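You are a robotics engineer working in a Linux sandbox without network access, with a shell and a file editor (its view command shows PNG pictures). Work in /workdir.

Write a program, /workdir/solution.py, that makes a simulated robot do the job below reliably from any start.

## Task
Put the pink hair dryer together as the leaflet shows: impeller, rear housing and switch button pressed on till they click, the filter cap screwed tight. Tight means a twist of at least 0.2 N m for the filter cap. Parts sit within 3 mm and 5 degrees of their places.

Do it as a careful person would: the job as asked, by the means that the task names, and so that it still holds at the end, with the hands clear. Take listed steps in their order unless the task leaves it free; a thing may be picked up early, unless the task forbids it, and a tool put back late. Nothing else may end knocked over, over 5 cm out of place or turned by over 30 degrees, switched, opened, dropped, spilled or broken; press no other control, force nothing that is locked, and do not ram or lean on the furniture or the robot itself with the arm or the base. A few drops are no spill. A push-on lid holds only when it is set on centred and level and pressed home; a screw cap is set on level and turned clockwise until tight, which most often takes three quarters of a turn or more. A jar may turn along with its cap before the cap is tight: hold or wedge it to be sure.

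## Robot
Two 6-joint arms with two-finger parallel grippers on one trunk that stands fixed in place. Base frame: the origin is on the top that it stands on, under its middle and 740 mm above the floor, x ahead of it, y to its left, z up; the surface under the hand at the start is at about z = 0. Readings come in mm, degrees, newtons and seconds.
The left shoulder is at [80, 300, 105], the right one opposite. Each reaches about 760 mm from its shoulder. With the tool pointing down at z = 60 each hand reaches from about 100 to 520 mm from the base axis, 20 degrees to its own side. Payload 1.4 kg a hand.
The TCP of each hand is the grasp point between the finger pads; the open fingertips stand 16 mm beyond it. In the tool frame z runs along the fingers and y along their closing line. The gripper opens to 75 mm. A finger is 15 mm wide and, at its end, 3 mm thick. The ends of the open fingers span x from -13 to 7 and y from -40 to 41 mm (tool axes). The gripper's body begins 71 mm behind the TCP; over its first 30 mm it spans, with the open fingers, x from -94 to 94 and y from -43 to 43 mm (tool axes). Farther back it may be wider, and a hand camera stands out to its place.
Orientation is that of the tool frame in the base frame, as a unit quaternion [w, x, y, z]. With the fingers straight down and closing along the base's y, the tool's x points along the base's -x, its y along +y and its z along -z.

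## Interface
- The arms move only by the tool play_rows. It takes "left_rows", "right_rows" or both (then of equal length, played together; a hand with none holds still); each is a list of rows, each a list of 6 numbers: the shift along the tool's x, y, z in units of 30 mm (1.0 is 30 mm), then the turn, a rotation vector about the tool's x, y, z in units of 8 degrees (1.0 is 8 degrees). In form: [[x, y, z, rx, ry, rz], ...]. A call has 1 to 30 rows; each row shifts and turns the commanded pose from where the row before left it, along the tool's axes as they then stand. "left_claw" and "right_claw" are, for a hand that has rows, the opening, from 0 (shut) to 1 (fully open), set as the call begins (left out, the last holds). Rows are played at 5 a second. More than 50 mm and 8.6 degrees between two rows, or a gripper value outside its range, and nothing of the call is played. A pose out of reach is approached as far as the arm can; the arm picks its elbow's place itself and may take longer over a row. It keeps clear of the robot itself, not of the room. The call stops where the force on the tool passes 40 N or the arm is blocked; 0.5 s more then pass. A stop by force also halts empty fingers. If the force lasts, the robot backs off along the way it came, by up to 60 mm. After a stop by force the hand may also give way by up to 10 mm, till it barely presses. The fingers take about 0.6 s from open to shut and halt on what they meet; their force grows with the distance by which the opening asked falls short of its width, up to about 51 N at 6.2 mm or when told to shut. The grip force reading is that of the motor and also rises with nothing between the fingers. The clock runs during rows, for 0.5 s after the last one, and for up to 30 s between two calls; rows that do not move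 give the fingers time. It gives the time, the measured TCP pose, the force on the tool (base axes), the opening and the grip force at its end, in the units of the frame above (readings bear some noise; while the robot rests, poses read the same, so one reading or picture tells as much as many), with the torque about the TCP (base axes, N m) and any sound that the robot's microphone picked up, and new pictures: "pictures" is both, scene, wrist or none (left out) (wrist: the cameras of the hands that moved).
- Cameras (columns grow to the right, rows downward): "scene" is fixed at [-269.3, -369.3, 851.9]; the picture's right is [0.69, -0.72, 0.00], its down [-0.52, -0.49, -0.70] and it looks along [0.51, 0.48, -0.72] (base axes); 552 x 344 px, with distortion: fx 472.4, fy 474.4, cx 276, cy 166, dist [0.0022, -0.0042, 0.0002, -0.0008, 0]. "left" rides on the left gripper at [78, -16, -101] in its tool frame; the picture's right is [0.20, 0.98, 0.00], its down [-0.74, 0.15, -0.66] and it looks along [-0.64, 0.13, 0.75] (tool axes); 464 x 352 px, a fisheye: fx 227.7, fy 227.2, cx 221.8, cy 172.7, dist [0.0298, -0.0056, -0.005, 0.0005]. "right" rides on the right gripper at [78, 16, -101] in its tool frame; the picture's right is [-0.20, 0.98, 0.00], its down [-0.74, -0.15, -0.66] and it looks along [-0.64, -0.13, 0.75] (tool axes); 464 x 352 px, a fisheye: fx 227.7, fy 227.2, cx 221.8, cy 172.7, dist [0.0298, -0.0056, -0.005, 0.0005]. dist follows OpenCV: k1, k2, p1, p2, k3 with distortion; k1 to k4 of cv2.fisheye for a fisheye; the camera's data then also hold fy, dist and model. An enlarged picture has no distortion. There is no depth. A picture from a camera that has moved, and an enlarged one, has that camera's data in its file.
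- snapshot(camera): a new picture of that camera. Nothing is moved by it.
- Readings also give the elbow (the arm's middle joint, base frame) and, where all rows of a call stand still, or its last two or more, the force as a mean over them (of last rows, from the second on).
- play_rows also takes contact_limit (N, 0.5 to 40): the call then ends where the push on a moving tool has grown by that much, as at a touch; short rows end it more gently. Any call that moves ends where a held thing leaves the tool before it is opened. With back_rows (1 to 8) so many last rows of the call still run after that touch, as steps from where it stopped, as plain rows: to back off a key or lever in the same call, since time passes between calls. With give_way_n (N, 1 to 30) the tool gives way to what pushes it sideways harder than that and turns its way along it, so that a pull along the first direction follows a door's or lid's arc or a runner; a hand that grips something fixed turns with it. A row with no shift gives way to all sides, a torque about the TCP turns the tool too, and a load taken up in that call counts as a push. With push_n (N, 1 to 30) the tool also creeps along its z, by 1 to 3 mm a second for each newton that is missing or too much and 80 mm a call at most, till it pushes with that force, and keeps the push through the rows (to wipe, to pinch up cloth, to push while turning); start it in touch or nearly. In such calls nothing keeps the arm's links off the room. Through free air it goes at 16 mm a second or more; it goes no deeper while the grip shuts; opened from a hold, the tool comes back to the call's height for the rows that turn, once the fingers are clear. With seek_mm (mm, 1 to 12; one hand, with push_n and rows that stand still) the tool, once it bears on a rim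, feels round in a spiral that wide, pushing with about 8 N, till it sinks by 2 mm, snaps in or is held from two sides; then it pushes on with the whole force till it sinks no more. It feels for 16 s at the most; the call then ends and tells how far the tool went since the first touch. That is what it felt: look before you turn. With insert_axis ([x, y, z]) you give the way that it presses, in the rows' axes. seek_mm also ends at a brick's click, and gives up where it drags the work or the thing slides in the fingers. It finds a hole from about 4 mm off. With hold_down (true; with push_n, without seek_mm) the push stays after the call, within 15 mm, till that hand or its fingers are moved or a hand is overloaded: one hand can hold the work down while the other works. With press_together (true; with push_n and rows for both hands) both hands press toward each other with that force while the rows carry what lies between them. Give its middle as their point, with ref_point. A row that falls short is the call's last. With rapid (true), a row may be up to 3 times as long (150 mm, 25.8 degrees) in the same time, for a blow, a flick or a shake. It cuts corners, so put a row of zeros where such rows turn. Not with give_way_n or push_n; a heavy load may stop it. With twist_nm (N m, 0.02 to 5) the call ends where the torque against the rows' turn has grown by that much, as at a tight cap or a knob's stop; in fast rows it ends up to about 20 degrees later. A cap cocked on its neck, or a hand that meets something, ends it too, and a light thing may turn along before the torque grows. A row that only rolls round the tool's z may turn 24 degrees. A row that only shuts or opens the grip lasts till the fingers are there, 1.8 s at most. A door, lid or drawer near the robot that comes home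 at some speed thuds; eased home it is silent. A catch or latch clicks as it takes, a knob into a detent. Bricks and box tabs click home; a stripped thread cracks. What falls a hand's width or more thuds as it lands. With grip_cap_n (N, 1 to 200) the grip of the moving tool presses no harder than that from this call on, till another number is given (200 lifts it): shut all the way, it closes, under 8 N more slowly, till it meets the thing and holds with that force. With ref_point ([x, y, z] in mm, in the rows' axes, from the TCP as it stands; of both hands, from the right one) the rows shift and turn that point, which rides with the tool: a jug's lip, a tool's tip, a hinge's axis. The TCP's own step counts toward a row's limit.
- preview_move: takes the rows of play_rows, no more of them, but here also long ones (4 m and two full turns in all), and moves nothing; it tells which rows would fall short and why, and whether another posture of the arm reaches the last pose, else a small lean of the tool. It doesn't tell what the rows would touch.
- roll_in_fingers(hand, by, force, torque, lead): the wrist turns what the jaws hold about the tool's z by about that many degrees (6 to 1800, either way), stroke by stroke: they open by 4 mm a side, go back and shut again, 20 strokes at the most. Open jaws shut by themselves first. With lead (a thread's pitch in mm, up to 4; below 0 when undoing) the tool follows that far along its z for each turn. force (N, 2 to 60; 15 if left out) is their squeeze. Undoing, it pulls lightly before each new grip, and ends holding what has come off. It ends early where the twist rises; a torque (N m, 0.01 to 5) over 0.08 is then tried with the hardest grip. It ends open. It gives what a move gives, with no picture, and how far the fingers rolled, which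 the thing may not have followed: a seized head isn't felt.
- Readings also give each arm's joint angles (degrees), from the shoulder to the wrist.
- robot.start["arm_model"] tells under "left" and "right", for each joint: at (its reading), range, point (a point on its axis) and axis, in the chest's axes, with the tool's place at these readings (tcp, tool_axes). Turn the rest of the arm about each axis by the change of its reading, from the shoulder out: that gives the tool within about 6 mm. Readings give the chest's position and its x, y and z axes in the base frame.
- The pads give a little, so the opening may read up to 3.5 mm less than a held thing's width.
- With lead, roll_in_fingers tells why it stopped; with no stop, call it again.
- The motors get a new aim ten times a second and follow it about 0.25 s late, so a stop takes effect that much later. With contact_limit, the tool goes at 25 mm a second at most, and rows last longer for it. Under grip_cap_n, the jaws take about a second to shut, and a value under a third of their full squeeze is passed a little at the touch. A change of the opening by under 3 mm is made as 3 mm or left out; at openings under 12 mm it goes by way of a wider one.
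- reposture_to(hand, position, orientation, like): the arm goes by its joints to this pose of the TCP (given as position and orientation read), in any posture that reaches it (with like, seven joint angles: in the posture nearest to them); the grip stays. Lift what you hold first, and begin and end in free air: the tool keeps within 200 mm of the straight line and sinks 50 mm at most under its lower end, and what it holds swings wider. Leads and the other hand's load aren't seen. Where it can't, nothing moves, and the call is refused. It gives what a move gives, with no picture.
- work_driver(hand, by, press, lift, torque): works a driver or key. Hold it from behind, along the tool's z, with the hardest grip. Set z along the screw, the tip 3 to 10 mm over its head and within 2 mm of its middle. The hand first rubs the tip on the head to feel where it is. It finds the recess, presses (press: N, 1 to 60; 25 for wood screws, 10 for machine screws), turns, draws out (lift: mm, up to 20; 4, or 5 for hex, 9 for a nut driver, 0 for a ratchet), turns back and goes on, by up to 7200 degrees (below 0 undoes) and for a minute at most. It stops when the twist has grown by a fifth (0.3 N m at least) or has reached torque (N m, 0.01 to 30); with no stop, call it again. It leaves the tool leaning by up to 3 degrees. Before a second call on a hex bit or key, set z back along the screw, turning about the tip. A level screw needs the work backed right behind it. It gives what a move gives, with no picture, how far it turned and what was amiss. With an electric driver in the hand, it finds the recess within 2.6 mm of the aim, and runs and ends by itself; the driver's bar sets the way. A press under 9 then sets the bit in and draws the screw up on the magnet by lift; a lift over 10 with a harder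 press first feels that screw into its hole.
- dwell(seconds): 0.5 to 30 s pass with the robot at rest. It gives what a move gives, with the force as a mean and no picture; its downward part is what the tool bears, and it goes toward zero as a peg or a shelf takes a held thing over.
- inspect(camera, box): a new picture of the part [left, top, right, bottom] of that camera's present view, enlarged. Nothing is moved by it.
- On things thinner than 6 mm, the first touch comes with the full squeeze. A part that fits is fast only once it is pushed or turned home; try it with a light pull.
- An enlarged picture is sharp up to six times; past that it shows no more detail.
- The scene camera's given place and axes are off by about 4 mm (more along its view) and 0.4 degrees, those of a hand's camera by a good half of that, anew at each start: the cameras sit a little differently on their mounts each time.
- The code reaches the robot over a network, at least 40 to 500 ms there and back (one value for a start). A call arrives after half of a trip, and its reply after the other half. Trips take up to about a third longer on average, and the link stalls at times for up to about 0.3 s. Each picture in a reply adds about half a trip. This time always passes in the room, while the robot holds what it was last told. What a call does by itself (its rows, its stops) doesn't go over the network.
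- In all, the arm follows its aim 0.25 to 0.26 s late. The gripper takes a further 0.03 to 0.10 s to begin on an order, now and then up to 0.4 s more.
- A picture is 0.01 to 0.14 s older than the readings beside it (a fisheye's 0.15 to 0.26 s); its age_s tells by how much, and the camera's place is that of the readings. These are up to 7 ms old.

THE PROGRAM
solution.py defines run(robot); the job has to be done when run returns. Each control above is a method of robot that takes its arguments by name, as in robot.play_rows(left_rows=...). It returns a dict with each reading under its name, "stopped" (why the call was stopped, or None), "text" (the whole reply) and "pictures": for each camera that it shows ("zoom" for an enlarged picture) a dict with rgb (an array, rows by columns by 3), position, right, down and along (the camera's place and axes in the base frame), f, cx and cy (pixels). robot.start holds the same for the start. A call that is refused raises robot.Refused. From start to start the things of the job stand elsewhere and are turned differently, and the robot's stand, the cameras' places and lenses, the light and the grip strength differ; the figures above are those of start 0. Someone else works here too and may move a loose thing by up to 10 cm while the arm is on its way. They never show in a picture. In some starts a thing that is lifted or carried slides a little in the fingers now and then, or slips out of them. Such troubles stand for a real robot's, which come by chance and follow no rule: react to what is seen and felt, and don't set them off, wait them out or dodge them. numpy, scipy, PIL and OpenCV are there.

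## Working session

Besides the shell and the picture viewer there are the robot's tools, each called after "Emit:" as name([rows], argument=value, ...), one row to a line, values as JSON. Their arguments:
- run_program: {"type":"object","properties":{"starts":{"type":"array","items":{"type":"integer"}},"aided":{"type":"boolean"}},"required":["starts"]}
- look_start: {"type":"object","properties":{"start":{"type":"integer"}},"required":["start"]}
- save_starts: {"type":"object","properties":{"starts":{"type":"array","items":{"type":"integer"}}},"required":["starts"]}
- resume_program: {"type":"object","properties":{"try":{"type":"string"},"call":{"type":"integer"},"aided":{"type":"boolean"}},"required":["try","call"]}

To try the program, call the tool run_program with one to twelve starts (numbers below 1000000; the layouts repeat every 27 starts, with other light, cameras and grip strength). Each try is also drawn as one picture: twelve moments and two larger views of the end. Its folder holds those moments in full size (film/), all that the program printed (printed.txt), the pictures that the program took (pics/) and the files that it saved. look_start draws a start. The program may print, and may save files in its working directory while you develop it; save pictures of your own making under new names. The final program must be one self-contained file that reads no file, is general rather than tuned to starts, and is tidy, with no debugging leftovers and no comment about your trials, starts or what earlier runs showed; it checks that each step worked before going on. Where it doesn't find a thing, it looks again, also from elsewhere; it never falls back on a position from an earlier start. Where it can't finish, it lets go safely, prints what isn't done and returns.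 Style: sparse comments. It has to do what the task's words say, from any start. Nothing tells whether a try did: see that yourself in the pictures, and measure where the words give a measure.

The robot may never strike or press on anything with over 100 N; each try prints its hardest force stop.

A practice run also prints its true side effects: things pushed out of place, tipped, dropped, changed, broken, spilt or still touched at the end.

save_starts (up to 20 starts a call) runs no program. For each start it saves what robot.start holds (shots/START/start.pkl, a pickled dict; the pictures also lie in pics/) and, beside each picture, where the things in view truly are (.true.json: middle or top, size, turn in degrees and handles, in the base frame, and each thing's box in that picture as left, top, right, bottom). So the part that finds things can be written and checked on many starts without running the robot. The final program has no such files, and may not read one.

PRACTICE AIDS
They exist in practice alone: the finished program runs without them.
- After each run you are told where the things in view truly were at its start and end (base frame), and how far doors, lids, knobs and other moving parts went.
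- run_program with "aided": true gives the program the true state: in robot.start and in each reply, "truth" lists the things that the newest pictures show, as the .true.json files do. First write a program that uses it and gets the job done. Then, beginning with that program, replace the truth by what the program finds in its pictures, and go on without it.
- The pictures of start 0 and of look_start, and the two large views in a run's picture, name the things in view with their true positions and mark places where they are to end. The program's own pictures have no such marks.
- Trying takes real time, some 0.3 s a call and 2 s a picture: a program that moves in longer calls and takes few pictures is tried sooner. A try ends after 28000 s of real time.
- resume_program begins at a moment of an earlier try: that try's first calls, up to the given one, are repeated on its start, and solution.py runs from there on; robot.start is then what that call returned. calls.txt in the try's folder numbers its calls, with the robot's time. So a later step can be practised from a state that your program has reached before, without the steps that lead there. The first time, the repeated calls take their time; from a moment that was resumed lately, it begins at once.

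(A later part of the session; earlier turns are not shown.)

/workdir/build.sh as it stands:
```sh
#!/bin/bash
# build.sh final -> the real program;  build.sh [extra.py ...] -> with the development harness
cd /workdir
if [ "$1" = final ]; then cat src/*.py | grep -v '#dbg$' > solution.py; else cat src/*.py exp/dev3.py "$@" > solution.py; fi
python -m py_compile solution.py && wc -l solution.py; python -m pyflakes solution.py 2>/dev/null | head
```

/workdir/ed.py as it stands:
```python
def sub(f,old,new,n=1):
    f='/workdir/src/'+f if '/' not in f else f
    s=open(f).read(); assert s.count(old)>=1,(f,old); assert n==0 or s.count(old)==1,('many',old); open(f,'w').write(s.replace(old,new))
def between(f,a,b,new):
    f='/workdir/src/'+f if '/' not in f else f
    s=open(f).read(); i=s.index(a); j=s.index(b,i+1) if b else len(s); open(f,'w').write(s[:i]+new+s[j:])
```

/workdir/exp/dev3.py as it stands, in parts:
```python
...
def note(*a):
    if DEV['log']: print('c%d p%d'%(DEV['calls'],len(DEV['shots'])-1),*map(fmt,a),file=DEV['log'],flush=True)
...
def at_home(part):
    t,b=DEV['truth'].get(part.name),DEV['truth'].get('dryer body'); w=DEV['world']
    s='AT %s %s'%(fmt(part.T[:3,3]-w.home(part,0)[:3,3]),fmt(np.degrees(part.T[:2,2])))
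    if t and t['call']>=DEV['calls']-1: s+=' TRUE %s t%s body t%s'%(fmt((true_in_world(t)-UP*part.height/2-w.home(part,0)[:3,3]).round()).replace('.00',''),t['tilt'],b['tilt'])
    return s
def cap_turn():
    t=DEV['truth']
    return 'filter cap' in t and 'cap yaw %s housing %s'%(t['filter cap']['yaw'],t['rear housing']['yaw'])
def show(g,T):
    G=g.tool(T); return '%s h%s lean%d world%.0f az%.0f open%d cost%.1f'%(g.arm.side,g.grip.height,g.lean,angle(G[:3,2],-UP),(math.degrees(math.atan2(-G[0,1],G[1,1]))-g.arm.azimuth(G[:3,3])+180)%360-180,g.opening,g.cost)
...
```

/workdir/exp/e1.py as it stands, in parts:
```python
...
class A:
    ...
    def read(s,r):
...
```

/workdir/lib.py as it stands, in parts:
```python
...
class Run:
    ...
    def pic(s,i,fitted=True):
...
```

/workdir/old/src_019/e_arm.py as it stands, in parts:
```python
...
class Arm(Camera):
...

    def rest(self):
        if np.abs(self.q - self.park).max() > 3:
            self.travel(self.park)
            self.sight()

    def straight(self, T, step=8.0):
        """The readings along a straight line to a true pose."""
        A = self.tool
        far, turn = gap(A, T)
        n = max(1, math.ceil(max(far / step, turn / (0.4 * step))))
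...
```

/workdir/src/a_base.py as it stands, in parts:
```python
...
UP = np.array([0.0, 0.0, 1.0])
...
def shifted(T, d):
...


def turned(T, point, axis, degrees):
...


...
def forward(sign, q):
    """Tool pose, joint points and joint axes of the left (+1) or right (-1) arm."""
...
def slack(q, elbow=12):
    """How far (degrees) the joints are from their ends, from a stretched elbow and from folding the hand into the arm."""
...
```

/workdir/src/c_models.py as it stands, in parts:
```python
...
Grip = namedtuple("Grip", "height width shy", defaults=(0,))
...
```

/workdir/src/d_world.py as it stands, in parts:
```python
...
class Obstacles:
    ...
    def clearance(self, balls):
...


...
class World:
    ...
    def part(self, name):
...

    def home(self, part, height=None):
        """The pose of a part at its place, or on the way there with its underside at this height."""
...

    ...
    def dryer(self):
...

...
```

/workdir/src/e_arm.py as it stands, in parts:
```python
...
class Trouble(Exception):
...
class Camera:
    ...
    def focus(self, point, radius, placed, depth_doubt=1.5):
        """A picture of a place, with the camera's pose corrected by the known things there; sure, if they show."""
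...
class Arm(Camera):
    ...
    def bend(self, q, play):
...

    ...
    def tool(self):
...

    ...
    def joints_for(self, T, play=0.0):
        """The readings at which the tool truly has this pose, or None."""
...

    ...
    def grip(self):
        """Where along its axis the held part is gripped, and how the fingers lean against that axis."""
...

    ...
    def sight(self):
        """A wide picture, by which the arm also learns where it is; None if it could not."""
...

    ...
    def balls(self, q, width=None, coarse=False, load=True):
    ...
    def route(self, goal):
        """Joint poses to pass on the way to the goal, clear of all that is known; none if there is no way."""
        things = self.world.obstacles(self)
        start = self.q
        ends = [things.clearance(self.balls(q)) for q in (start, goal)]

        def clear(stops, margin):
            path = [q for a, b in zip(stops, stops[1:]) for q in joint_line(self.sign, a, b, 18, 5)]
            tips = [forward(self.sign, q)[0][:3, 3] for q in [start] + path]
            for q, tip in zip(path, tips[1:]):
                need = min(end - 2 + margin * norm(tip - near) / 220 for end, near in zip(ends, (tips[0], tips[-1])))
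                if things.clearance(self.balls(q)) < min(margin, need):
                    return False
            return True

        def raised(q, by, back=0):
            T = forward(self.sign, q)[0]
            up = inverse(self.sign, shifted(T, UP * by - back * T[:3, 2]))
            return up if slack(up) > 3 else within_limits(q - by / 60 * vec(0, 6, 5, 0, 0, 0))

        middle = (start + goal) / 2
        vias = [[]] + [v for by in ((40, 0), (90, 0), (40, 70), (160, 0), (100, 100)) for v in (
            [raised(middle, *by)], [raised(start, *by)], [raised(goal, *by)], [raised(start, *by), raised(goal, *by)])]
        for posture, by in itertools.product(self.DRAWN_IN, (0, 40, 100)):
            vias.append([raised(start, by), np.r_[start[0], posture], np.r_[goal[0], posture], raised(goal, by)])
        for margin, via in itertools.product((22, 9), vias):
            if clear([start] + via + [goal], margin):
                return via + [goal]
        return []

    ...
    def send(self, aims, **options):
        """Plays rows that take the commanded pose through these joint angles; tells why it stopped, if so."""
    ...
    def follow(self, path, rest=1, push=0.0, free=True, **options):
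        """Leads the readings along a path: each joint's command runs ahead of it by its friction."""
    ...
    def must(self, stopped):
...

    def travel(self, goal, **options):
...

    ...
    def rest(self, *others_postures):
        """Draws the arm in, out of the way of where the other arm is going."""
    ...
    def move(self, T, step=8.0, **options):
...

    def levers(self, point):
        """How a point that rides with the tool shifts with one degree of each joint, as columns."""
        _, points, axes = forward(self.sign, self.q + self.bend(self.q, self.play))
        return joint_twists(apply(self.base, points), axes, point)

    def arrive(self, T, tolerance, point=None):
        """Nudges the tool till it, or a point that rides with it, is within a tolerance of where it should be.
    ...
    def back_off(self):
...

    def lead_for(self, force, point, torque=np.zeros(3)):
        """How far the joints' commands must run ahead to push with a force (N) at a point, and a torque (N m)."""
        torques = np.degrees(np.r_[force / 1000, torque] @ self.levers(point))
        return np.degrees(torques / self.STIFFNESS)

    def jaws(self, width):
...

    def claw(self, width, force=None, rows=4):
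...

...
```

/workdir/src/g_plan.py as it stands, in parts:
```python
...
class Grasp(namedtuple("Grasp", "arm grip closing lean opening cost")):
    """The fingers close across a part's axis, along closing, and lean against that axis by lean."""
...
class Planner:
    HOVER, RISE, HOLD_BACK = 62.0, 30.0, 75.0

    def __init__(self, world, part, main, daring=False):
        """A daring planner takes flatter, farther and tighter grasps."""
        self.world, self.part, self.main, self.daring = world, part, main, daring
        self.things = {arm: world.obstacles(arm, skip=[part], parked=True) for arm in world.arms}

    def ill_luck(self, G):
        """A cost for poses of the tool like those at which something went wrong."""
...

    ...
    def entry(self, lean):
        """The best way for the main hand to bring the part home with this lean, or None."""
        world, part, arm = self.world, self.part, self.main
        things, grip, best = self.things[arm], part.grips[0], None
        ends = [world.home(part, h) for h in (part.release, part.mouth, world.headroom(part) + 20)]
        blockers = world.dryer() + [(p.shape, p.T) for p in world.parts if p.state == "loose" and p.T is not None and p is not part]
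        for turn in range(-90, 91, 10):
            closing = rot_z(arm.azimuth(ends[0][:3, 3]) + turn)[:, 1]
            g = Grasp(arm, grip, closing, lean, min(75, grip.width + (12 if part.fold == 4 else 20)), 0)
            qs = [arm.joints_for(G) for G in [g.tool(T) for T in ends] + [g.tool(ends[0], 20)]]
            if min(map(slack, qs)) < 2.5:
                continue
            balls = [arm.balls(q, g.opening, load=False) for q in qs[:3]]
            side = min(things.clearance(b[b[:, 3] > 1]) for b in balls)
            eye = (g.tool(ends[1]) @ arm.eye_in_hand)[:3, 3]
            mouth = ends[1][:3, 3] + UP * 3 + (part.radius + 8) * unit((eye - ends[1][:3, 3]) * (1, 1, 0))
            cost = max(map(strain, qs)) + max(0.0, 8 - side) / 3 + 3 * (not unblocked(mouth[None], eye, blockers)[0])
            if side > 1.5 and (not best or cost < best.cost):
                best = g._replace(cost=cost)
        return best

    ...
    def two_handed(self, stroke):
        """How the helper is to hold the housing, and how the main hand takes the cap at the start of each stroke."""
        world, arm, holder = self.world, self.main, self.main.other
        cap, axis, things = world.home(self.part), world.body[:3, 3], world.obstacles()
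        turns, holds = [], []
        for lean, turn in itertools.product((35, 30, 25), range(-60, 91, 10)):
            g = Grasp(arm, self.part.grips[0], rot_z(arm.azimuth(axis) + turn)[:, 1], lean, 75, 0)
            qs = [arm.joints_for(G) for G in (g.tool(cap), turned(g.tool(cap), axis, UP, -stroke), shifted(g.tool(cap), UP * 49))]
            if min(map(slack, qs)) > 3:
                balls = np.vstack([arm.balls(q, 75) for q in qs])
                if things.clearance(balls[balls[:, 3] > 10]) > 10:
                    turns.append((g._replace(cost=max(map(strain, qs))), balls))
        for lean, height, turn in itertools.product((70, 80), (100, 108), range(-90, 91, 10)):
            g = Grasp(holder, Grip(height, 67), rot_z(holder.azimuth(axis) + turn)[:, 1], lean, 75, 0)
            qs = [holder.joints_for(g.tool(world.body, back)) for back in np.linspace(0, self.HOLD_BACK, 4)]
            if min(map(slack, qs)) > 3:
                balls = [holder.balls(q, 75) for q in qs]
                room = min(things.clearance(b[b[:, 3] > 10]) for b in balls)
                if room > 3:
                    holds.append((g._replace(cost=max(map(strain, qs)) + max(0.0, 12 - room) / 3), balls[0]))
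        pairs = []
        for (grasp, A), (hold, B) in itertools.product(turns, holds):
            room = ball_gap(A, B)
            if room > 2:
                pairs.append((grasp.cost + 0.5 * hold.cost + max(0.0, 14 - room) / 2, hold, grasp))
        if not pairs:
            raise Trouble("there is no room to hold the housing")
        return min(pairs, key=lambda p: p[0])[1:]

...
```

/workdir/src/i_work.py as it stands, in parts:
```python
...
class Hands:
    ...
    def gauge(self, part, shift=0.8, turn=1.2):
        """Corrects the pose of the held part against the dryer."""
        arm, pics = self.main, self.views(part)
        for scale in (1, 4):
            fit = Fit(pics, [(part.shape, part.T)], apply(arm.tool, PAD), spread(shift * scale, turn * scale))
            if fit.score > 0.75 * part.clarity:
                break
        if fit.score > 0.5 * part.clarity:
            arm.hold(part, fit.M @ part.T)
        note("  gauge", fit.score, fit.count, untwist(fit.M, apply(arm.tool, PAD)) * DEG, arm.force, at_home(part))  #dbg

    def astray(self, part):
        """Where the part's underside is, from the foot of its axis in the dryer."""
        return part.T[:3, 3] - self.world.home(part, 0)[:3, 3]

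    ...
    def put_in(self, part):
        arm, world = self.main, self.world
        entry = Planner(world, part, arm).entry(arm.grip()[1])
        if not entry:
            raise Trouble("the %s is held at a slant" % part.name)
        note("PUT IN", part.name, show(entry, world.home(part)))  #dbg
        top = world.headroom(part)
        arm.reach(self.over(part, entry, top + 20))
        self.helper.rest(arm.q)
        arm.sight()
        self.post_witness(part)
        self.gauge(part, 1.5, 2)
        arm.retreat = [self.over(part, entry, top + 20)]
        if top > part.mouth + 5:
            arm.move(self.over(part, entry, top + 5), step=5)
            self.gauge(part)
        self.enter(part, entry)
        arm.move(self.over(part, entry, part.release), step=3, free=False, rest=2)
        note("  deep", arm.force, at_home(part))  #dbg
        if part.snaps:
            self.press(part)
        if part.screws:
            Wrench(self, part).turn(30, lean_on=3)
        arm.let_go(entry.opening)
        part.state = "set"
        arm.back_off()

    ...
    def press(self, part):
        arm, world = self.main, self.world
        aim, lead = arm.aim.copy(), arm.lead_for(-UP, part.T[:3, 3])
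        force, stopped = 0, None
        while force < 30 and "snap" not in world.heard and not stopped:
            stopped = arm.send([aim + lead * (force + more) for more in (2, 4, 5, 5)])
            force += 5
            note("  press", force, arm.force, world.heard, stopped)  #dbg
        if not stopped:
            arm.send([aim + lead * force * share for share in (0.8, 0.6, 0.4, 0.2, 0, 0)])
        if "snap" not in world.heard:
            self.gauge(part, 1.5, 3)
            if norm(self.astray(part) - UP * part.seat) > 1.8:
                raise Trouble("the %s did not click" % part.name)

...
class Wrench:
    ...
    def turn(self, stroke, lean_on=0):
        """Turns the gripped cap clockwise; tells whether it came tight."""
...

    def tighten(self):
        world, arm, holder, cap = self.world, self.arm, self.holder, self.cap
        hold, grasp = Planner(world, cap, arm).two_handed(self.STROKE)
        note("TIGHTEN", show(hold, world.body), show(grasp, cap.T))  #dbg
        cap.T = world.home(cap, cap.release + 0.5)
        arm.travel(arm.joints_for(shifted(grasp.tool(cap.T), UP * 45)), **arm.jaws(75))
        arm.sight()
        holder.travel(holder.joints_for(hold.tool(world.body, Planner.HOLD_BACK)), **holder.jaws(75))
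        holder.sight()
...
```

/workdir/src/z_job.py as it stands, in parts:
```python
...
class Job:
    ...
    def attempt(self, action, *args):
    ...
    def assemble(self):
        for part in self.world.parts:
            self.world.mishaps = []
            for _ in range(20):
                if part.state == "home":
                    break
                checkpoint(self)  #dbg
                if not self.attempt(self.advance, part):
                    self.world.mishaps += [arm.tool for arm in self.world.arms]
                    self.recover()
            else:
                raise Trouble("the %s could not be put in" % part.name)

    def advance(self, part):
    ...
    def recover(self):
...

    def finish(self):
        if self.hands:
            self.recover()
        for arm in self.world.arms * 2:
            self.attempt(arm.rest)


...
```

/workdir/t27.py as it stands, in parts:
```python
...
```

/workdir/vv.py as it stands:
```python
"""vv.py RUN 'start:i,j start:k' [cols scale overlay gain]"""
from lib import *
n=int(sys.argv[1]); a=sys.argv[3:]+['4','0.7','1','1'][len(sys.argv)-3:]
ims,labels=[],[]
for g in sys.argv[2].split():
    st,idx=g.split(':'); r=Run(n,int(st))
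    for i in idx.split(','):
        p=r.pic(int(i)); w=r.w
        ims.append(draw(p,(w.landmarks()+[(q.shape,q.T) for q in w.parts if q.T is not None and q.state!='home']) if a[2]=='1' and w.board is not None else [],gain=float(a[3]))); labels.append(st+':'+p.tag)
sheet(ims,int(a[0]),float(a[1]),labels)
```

```bash
cd /workdir && python vv.py 21 '6:11,12 3:266,10' 4 0.75 1; grep -h -m8 sight runs/021_start{3,6}/log.txt runs/022_start{17,25}/log.txt | cut -c1-100
```

```text
c8 p4    sight left 0.66 167.59 1.54 [5.70 -2.47 4.52 1.41 -0.32 -2.73]
c10 p5    sight left 0.61 167.73 4.30 [3.72 1.85 0.66 0.87 -0.31 -0.12]
c12 p6    sight left 0.71 185.47 5.71 [4.69 3.94 0.30 0.41 0.04 -0.72]
c14 p7    sight left 0.69 185.19 0.30 [-0.01 -0.25 0.14 0.07 -0.03 -0.19]
c17 p9    sight right 0.62 164.83 2.36 [12.4 -1.75 16.0 -1.48 -4.87 -1.09]
c19 p10    sight right 0.51 168.27 3.39 [-4.72 3.96 -0.50 0.02 -0.17 -0.03]
c21 p11    sight right 0.51 160.07 0.69 [0.73 -1.00 0.45 -0.19 -0.08 -0.26]
c23 p12    sight right 0.49 159.62 3.10 [2.04 2.08 0.90 0.31 -0.21 0.25]
c8 p4    sight left 0.65 176.10 0.58 [2.71 -3.00 10.1 -0.06 -3.17 -0.37]
c10 p5    sight left 0.58 186.57 0.81 [0.91 -1.63 0.15 0.36 -0.16 0.07]
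c12 p6    sight left 0.61 198.13 0.47 [-0.32 0.91 -0.61 0.25 0.00 -0.02]
c14 p7    sight left 0.61 181.88 1.31 [-0.97 0.15 1.37 -0.25 -0.40 -0.18]
c17 p9    sight right 0.60 164.13 0.87 [3.73 1.78 -6.56 -0.67 2.01 2.07]
c19 p10    sight right 0.55 154.73 4.48 [0.22 -2.74 1.55 -0.70 -0.39 -0.10]
c21 p11    sight right 0.48 142.55 5.85 [4.02 -3.42 -0.59 -0.83 -0.31 0.05]
c23 p12    sight right 0.47 138.36 2.96 [0.49 0.88 -0.81 -0.26 -0.11 0.69]
c8 p4    sight left 0.76 48.66 1.60 [10.3 -1.49 12.3 0.94 -4.23 0.39]
c10 p5    sight left 0.53 157.92 3.34 [-7.28 -3.53 6.11 0.38 -1.05 0.42]
c12 p6    sight left 0.49 148.01 0.73 [-1.31 -1.74 -0.38 -0.29 -0.12 -0.04]
c14 p7    sight left 0.51 152.26 3.25 [0.73 -0.96 0.86 -0.43 -0.76 0.01]
c17 p9    sight right 0.66 180.47 1.58 [6.62 -4.67 1.53 -0.54 0.85 0.96]
c19 p10    sight right 0.61 183.98 3.83 [0.62 -4.90 -0.88 -0.53 -0.11 0.05]
c21 p11    sight right 0.60 176.39 2.34 [0.96 -3.34 -0.25 -0.48 -0.09 0.01]
c23 p12    sight right 0.59 182.60 0.80 [-0.81 -1.10 -0.01 0.02 -0.28 -0.05]
c8 p4    sight left 0.66 178.22 0.87 [-12.4 -0.58 4.77 -0.12 -0.19 0.17]
c10 p5    sight left 0.62 183.97 1.93 [0.23 -3.59 0.57 0.43 -0.21 0.16]
c12 p6    sight left 0.64 200.30 0.56 [-0.44 0.04 -0.55 0.28 -0.06 0.12]
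c14 p7    sight left 0.60 183.59 1.48 [-1.00 0.92 1.09 0.04 -0.48 0.11]
c17 p9    sight right 0.65 156.46 4.39 [-13.7 -7.59 -4.18 1.92 3.99 -1.61]
c19 p10    sight right 0.59 158.18 1.00 [-0.84 -0.26 0.81 -0.34 -0.19 0.22]
c21 p11    sight right 0.52 121.45 1.71 [0.73 -1.81 -1.61 -0.44 0.05 -0.09]
c23 p12    sight right 0.43 130.48 10.48 [-3.57 4.48 1.21 0.35 0.61 0.64]
```

View /workdir/view/a.png

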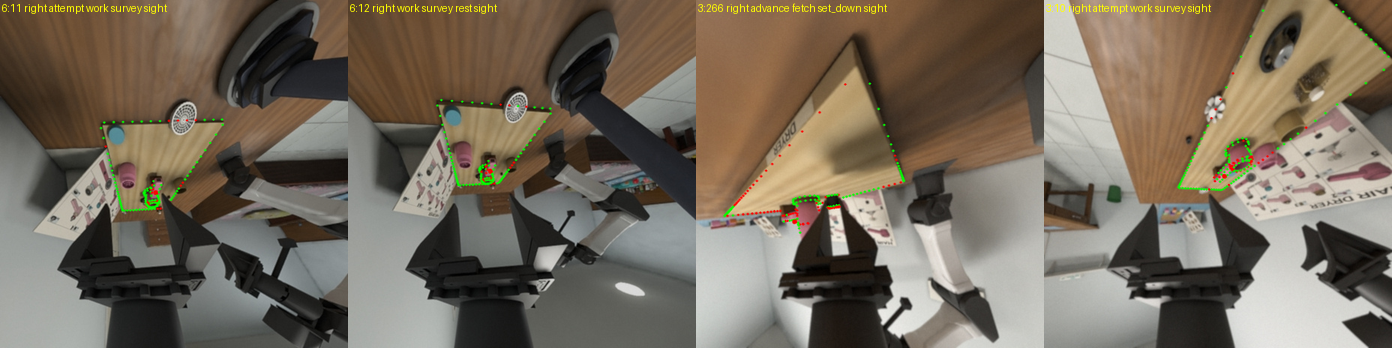

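```bash
cd /workdir && python - <<'E'
from ed import *
# route keeps the hand off the arm
sub('e_arm.py','''        ends = [things.clearance(self.balls(q)) for q in (start, goal)]
''','''        ends = [things.clearance(self.balls(q)) for q in (start, goal)]
        least_slack = min(2.5, slack(start), slack(goal)) - 0.5
''')
sub('e_arm.py','if things.clearance(self.balls(q)) < min(margin, need):','if slack(q) < least_slack or things.clearance(self.balls(q)) < min(margin, need):')
sub('e_arm.py','''    def levers(self, point):
        """How a point that rides with the tool shifts with one degree of each joint, as columns."""
        _, points, axes = forward(self.sign, self.q + self.bend(self.q, self.play))''','''    def levers(self, point, q=None):
        """How a point that rides with the tool shifts with one degree of each joint, as columns."""
        q = self.q if q is None else q
        _, points, axes = forward(self.sign, q + self.bend(q, self.play))''')
sub('e_arm.py','def lead_for(self, force, point, torque=np.zeros(3)):','def lead_for(self, force, point, torque=np.zeros(3), q=None):')
sub('e_arm.py','torque] @ self.levers(point))','torque] @ self.levers(point, q))')
sub('g_plan.py','''            if side > 1.5 and (not best''','''            cost += self.ill_luck(g.tool(ends[1])) / 2
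            if part.snaps:
                cost += np.clip(-slack(qs[0] + arm.lead_for(-self.PRESS * UP, ends[0][:3, 3], q=qs[0])), 0, 5)
            if side > 1.5 and (not best''')
sub('g_plan.py','HOVER, RISE, HOLD_BACK = 62.0, 30.0, 75.0','HOVER, RISE, HOLD_BACK, PRESS = 62.0, 30.0, 75.0, 30.0')
sub('i_work.py','while force < 30 and','while force < Planner.PRESS and')
sub('g_plan.py','turns.append((g._replace(cost=max(map(strain, qs))), balls))','turns.append((g._replace(cost=max(map(strain, qs)) + self.ill_luck(g.tool(cap)) / 4), balls))')
sub('g_plan.py','''                    holds.append((g._replace(cost=max(map(strain, qs)) + max(0.0, 12 - room) / 3), balls[0]))''','''                    cost = max(map(strain, qs)) + max(0.0, 12 - room) / 3 + self.ill_luck(g.tool(world.body))
                    holds.append((g._replace(cost=cost), balls[0]))''')
between('i_work.py','    def tighten(self):',None,'''    def sees_dryer(self, arm, height, radius):
        return arm.focus(self.axis + UP * height, radius, self.world.dryer() + [(self.cap.shape, self.cap.T)]).sure

    def hold_housing(self, hold):
        holder, body = self.holder, self.world.body
        holder.travel(holder.joints_for(hold.tool(body, Planner.HOLD_BACK)), **holder.jaws(75))
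        holder.sight()
        holder.retreat = [holder.tool]
        sure = False
        for back in (42, 0):
            sure |= self.sees_dryer(holder, hold.grip.height, 70)
            if not (sure or back):
                raise Trouble("the %s hand's camera does not make out the housing" % holder.side)
            holder.move(hold.tool(body, back), step=6)
        self.sees_dryer(holder, hold.grip.height, 70)
        holder.arrive(hold.tool(body), 0.8)
        holder.claw(0, 40, rows=9)
        note("  holding", holder.width, holder.force, at_home(self.cap))  #dbg
        if abs(holder.width + 1 - hold.grip.width) > 1.6:
            raise Trouble("the fingers do not hold the housing where they should")
        holder.send([holder.q + holder.lead_for(0 * UP, self.axis, 0.2 * UP)] * 2)

    def stroke(self, grasp):
        """Grips the cap, turns it and swings back open; tells whether it came tight."""
        arm, cap, before = self.arm, self.cap, self.turned
        self.sees_dryer(arm, 130, 55)
        arm.retreat = [shifted(grasp.tool(cap.T), UP * 45)]
        arm.move(grasp.tool(cap.T), step=6)
        arm.arrive(grasp.tool(cap.T), 0.8)
        arm.claw(0, cap.squeeze, rows=8)
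        note("  grip", arm.width, arm.force, at_home(cap), cap_turn())  #dbg
        if abs(arm.width + 1 - grasp.grip.width) > 4:
            raise Trouble("the fingers missed the cap")
        tight = self.turn(self.STROKE)
        arm.claw(75, rows=4)
        start = arm.tool
        arm.must(arm.follow([arm.joints_for(turned(start, self.axis, UP, (self.turned - before) * i / 6)) for i in range(1, 7)]))
        return tight

    def tighten(self):
        world, arm, holder, cap = self.world, self.arm, self.holder, self.cap
        hold, grasp = Planner(world, cap, arm).two_handed(self.STROKE)
        note("TIGHTEN", show(hold, world.body), show(grasp, cap.T))  #dbg
        thread = proud = np.clip(self.hands.astray(cap)[2] - cap.seat, 0, self.PITCH)
        cap.T = world.home(cap, cap.seat + proud)
        arm.travel(arm.joints_for(shifted(grasp.tool(cap.T), UP * 45)), **arm.jaws(75))
        arm.sight()
        self.hold_housing(hold)
        tight = False
        while not tight and self.turned < 900:
            tight = self.stroke(grasp)
            proud = max(0.0, thread - self.PITCH * self.turned / 360)
            cap.T = world.home(cap, cap.seat + proud)
        arm.back_off()
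        holder.send([holder.q] * 2)
        holder.claw(75, rows=5)
        if not tight or proud > 0.9:
            raise Trouble("the cap does not come tight on its seat")
        holder.back_off()
        holder.rest()
''')
sub('z_job.py','''                    self.recover()
            else:''','''                    self.recover()
                    if part.state == "loose" and len(self.world.mishaps) > 2:
                        self.rest()
            else:''')
sub('z_job.py','''    def finish(self):
        if self.hands:
            self.recover()
        for arm in self.world.arms * 2:
            self.attempt(arm.rest)
''','''    def rest(self):
        for arm in self.world.arms * 2:
            self.attempt(arm.rest)

    def finish(self):
        if self.hands:
            self.recover()
        self.rest()
''')
E
cat > t47.py <<'E'
import glob,re
for f in sorted(glob.glob('runs/02[12]_start*/log.txt')):
    t=open(f).read(); out=[]
    for m in re.finditer(r'PUT IN \w+ (\w+)(.*?) gauge',t,re.S):
        v=[(float(a),float(b)) for a,b in re.findall(r'focus \w+ (\S+) (\S+)',m[2])]
        b=max([a for a,c in v if c>15]+[0])
        if b<0.5: out.append((m[1],b))
    if out: print(f,out)
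E
python t47.py
```

```text
runs/021_start0/log.txt [('impeller', 0.48)]
runs/021_start36/log.txt [('impeller', 0.49)]
runs/021_start39/log.txt [('impeller', 0.48)]
runs/021_start7/log.txt [('impeller', 0.47)]
runs/022_start21/log.txt [('motor', 0.47)]
runs/022_start25/log.txt [('button', 0.22), ('button', 0.22)]
```

```bash
cd /workdir && python - <<'E'
from ed import *
sub('i_work.py','''        """Corrects the pose of the held part against the dryer."""''','''        """Corrects the pose of the held part against the dryer; tells whether a camera made out the dryer."""''')
sub('i_work.py','''arm.force, at_home(part))  #dbg

    def astray''','''arm.force, at_home(part))  #dbg
        return any(pic.sure for pic in pics)

    def astray''')
sub('i_work.py','''        self.gauge(part, 1.5, 2)
        arm.retreat''','''        if not self.gauge(part, 1.5, 2):
            raise Trouble("the dryer is not where it was")
        arm.retreat''')
sub('i_work.py','hold.grip.width) > 1.6:','hold.grip.width) > min(4.0, 1.6 + 0.2 * len(self.world.mishaps)):')
sub('g_plan.py','for lean, height, turn in itertools.product((70, 80), (100, 108), range(-90, 91, 10)):','for lean, grip, turn in itertools.product((70, 80), (Grip(100, 67), Grip(108, 66)), range(-90, 91, 10)):')
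sub('g_plan.py','Grasp(holder, Grip(height, 67), ','Grasp(holder, grip, ')
E
./build.sh
export OMP_NUM_THREADS=1 OPENBLAS_NUM_THREADS=1
(python t27.py 22 22 14 15 16 17 18 19 20 21 23 24 25 > /tmp/p22.txt 2>&1 & python t27.py 21 3 6 7 10 5 0 4 38 36 39 > /tmp/p21.txt 2>&1; python t27.py 19 1 2 8 13 >> /tmp/p21.txt 2>&1; wait); cat /tmp/p22.txt /tmp/p21.txt
```

```text
2497 solution.py
22 moto27 [7.0: l h27 l55 wl30 c1.4 -> T0 l h27 l55 wl55 c1.4] DIRECT 0.1 8.7
22 hous16 [5.3: r h73 l35 wl23 c0.6 -> T0 r h73 l35 wl35 c0.1] DIRECT 0.6 4.3
14 impe28 [5.2: l h22 l-10 wl20 c1.1 -> T0 l h22 l-10 wl10 c0.1] DIRECT 0.1 8.5
14 cap22 [4.3: r h14 l-10 wl12 c0.1 -> T0 r h14 l-10 wl10 c0.1] DIRECT 0.1 8.6
15 moto26 [5.4: l h27 l-10 wl16 c1.1 -> T0 l h27 l-10 wl10 c0.1] DIRECT 0.2 5.3
15 cap15 [4.5: r h14 l-5 wl10 c0.2 -> T0 r h14 l-5 wl5 c0.1] DIRECT 0.2 8.8
16 moto28 [5.0: l h27 l40 wl12 c0.5 -> T0 l h27 l40 wl40 c0.3] DIRECT 0.2 5.6
17 core90 [13.1: r h26 l-100 wl10 c1.1 -> T90 r h26 l-100 wl10 c0.2] [7.5: r h26 l-40 wl50 c1.2 -> T0 r h26 l-40 wl40 c1.8] DIRECT 0.2 39.8
18 core90 [15.3: l h26 l115 wl29 c1.0 -> T90 l h26 l115 wl29 c1.1] [8.9: r h26 l50 wl40 c3.6 -> T0 r h26 l50 wl50 c0.8] DIRECT 0.2 35.4
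18 cap0 [6.0: l h14 l10 wl10 c1.7 -> T0 l h14 l10 wl10 c0.1] DIRECT 0.1 8.5
18 butt86 [9.5: l h13 l60 wl26 c1.5 -> T0 l h13 l55 wl55 c1.2] DIRECT 1.3 10.9
20 line90 [8.2: l h54 l-50 wl40 c1.0 -> T0 l h54 l-50 wl50 c3.1] DIRECT 0.1 5.1
20 hous179 [16.9: l h36 l-130 wl50 c2.3 -> T93 l h36 l-130 wl39 c2.4] [7.9: l h73 l55 wl38 c2.2 -> T0 l h73 l55 wl55 c1.2] DIRECT 0.6 29.7
21 moto32 [5.5: l h27 l50 wl21 c0.6 -> T0 l h27 l50 wl50 c0.8] DIRECT 0.1 4.8
21 impe34 [5.6: r h22 l35 wl17 c1.4 -> T0 r h22 l35 wl35 c0.1] DIRECT 0.1 7.6
23 cap19 [5.0: r h14 l40 wl25 c0.6 -> T0 r h14 l40 wl40 c0.3] DIRECT 0.1 5.0
25 cap14 [4.6: r h14 l-5 wl9 c0.4 -> T0 r h14 l-5 wl5 c0.1] DIRECT 0.1 8.5
3 impe35 [4.7: l h22 l40 wl5 c0.3 -> T0 l h22 l40 wl40 c0.3] DIRECT 0.1 10.1
3 butt180 [21.0: l h5 l145 wl35 c2.3 -> T90 l h5 l135 wl45 c0.6] [10.2: r h13 l50 wl40 c2.7 -> T0 r h13 l50 wl50 c1.0] DIRECT 2.6 72.6
6 impe38 [10.2: l h22 l70 wl47 c2.2 -> T0 l h22 l55 wl55 c1.5] DIRECT 0.1 5.6
6 cap22 [4.6: r h14 l-25 wl3 c0.5 -> T0 r h14 l-25 wl25 c0.0] DIRECT 0.1 9.0
7 line0 [4.3: l h54 l30 wl30 c0.1 -> T0 l h54 l30 wl30 c0.1] DIRECT 0.1 7.1
7 core90 [12.4: l h26 l-90 wl0 c0.6 -> T90 l h26 l-90 wl0 c0.0] [7.5: l h54 l-50 wl40 c0.2 -> T0 l h54 l-50 wl50 c3.2] DIRECT 0.1 37.4
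10 core0 [4.3: r h54 l15 wl15 c0.1 -> T0 r h54 l15 wl15 c0.1] DIRECT 0.1 7.3
10 filt30 [9.3: l h17 l75 wl45 c0.7 -> T0 l h17 l50 wl50 c1.1] DIRECT 0.2 7.7
5 impe38 [5.5: l h22 l45 wl12 c0.8 -> T0 l h22 l45 wl45 c0.5] DIRECT 0.1 5.3
5 hous19 [5.2: l h73 l20 wl1 c0.6 -> T0 l h73 l20 wl20 c0.0] DIRECT 0.6 6.6
5 filt1 [4.3: l h17 l0 wl1 c0.2 -> T0 l h17 l0 wl0 c0.0] DIRECT 0.1 14.0
0 core90 [7.8: l h54 l55 wl38 c2.4 -> T0 l h54 l55 wl55 c1.3] DIRECT 0.1 4.3
0 impe0 [4.3: r h22 l15 wl15 c0.1 -> T0 r h22 l15 wl15 c0.1] DIRECT 0.1 8.0
0 filt36 [5.7: r h17 l30 wl10 c1.5 -> T0 r h17 l30 wl30 c0.1] DIRECT 0.1 12.7
4 line89 [10.4: l h36 l60 wl33 c2.7 -> T0 l h36 l55 wl55 c1.3] DIRECT 0.1 7.9
38 line89 [9.2: l h54 l-40 wl49 c2.6 -> T0 l h54 l-40 wl40 c2.4] DIRECT 0.2 4.8
38 filt28 [4.5: r h17 l-5 wl23 c0.3 -> T0 r h17 l-5 wl5 c0.0] DIRECT 0.2 14.0
1 cap15 [4.8: r h14 l40 wl28 c0.5 -> T0 r h14 l40 wl40 c0.2] DIRECT 0.1 5.1
1 butt0 [6.7: r h13 l0 wl0 c0.1 -> T0 r h13 l0 wl0 c0.0] DIRECT 2.6 14.0
2 filt1 [11.9: l h17 l-40 wl41 c5.5 -> T0 l h17 l-40 wl40 c2.2] DIRECT 0.2 9.4
8 moto26 [5.3: r h27 l-10 wl16 c1.1 -> T0 r h27 l-10 wl10 c0.1] DIRECT 0.1 5.1
```

```bash
cd /workdir && cp -r src old/src_024 && ./build.sh
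```

```text
2497 solution.py
```

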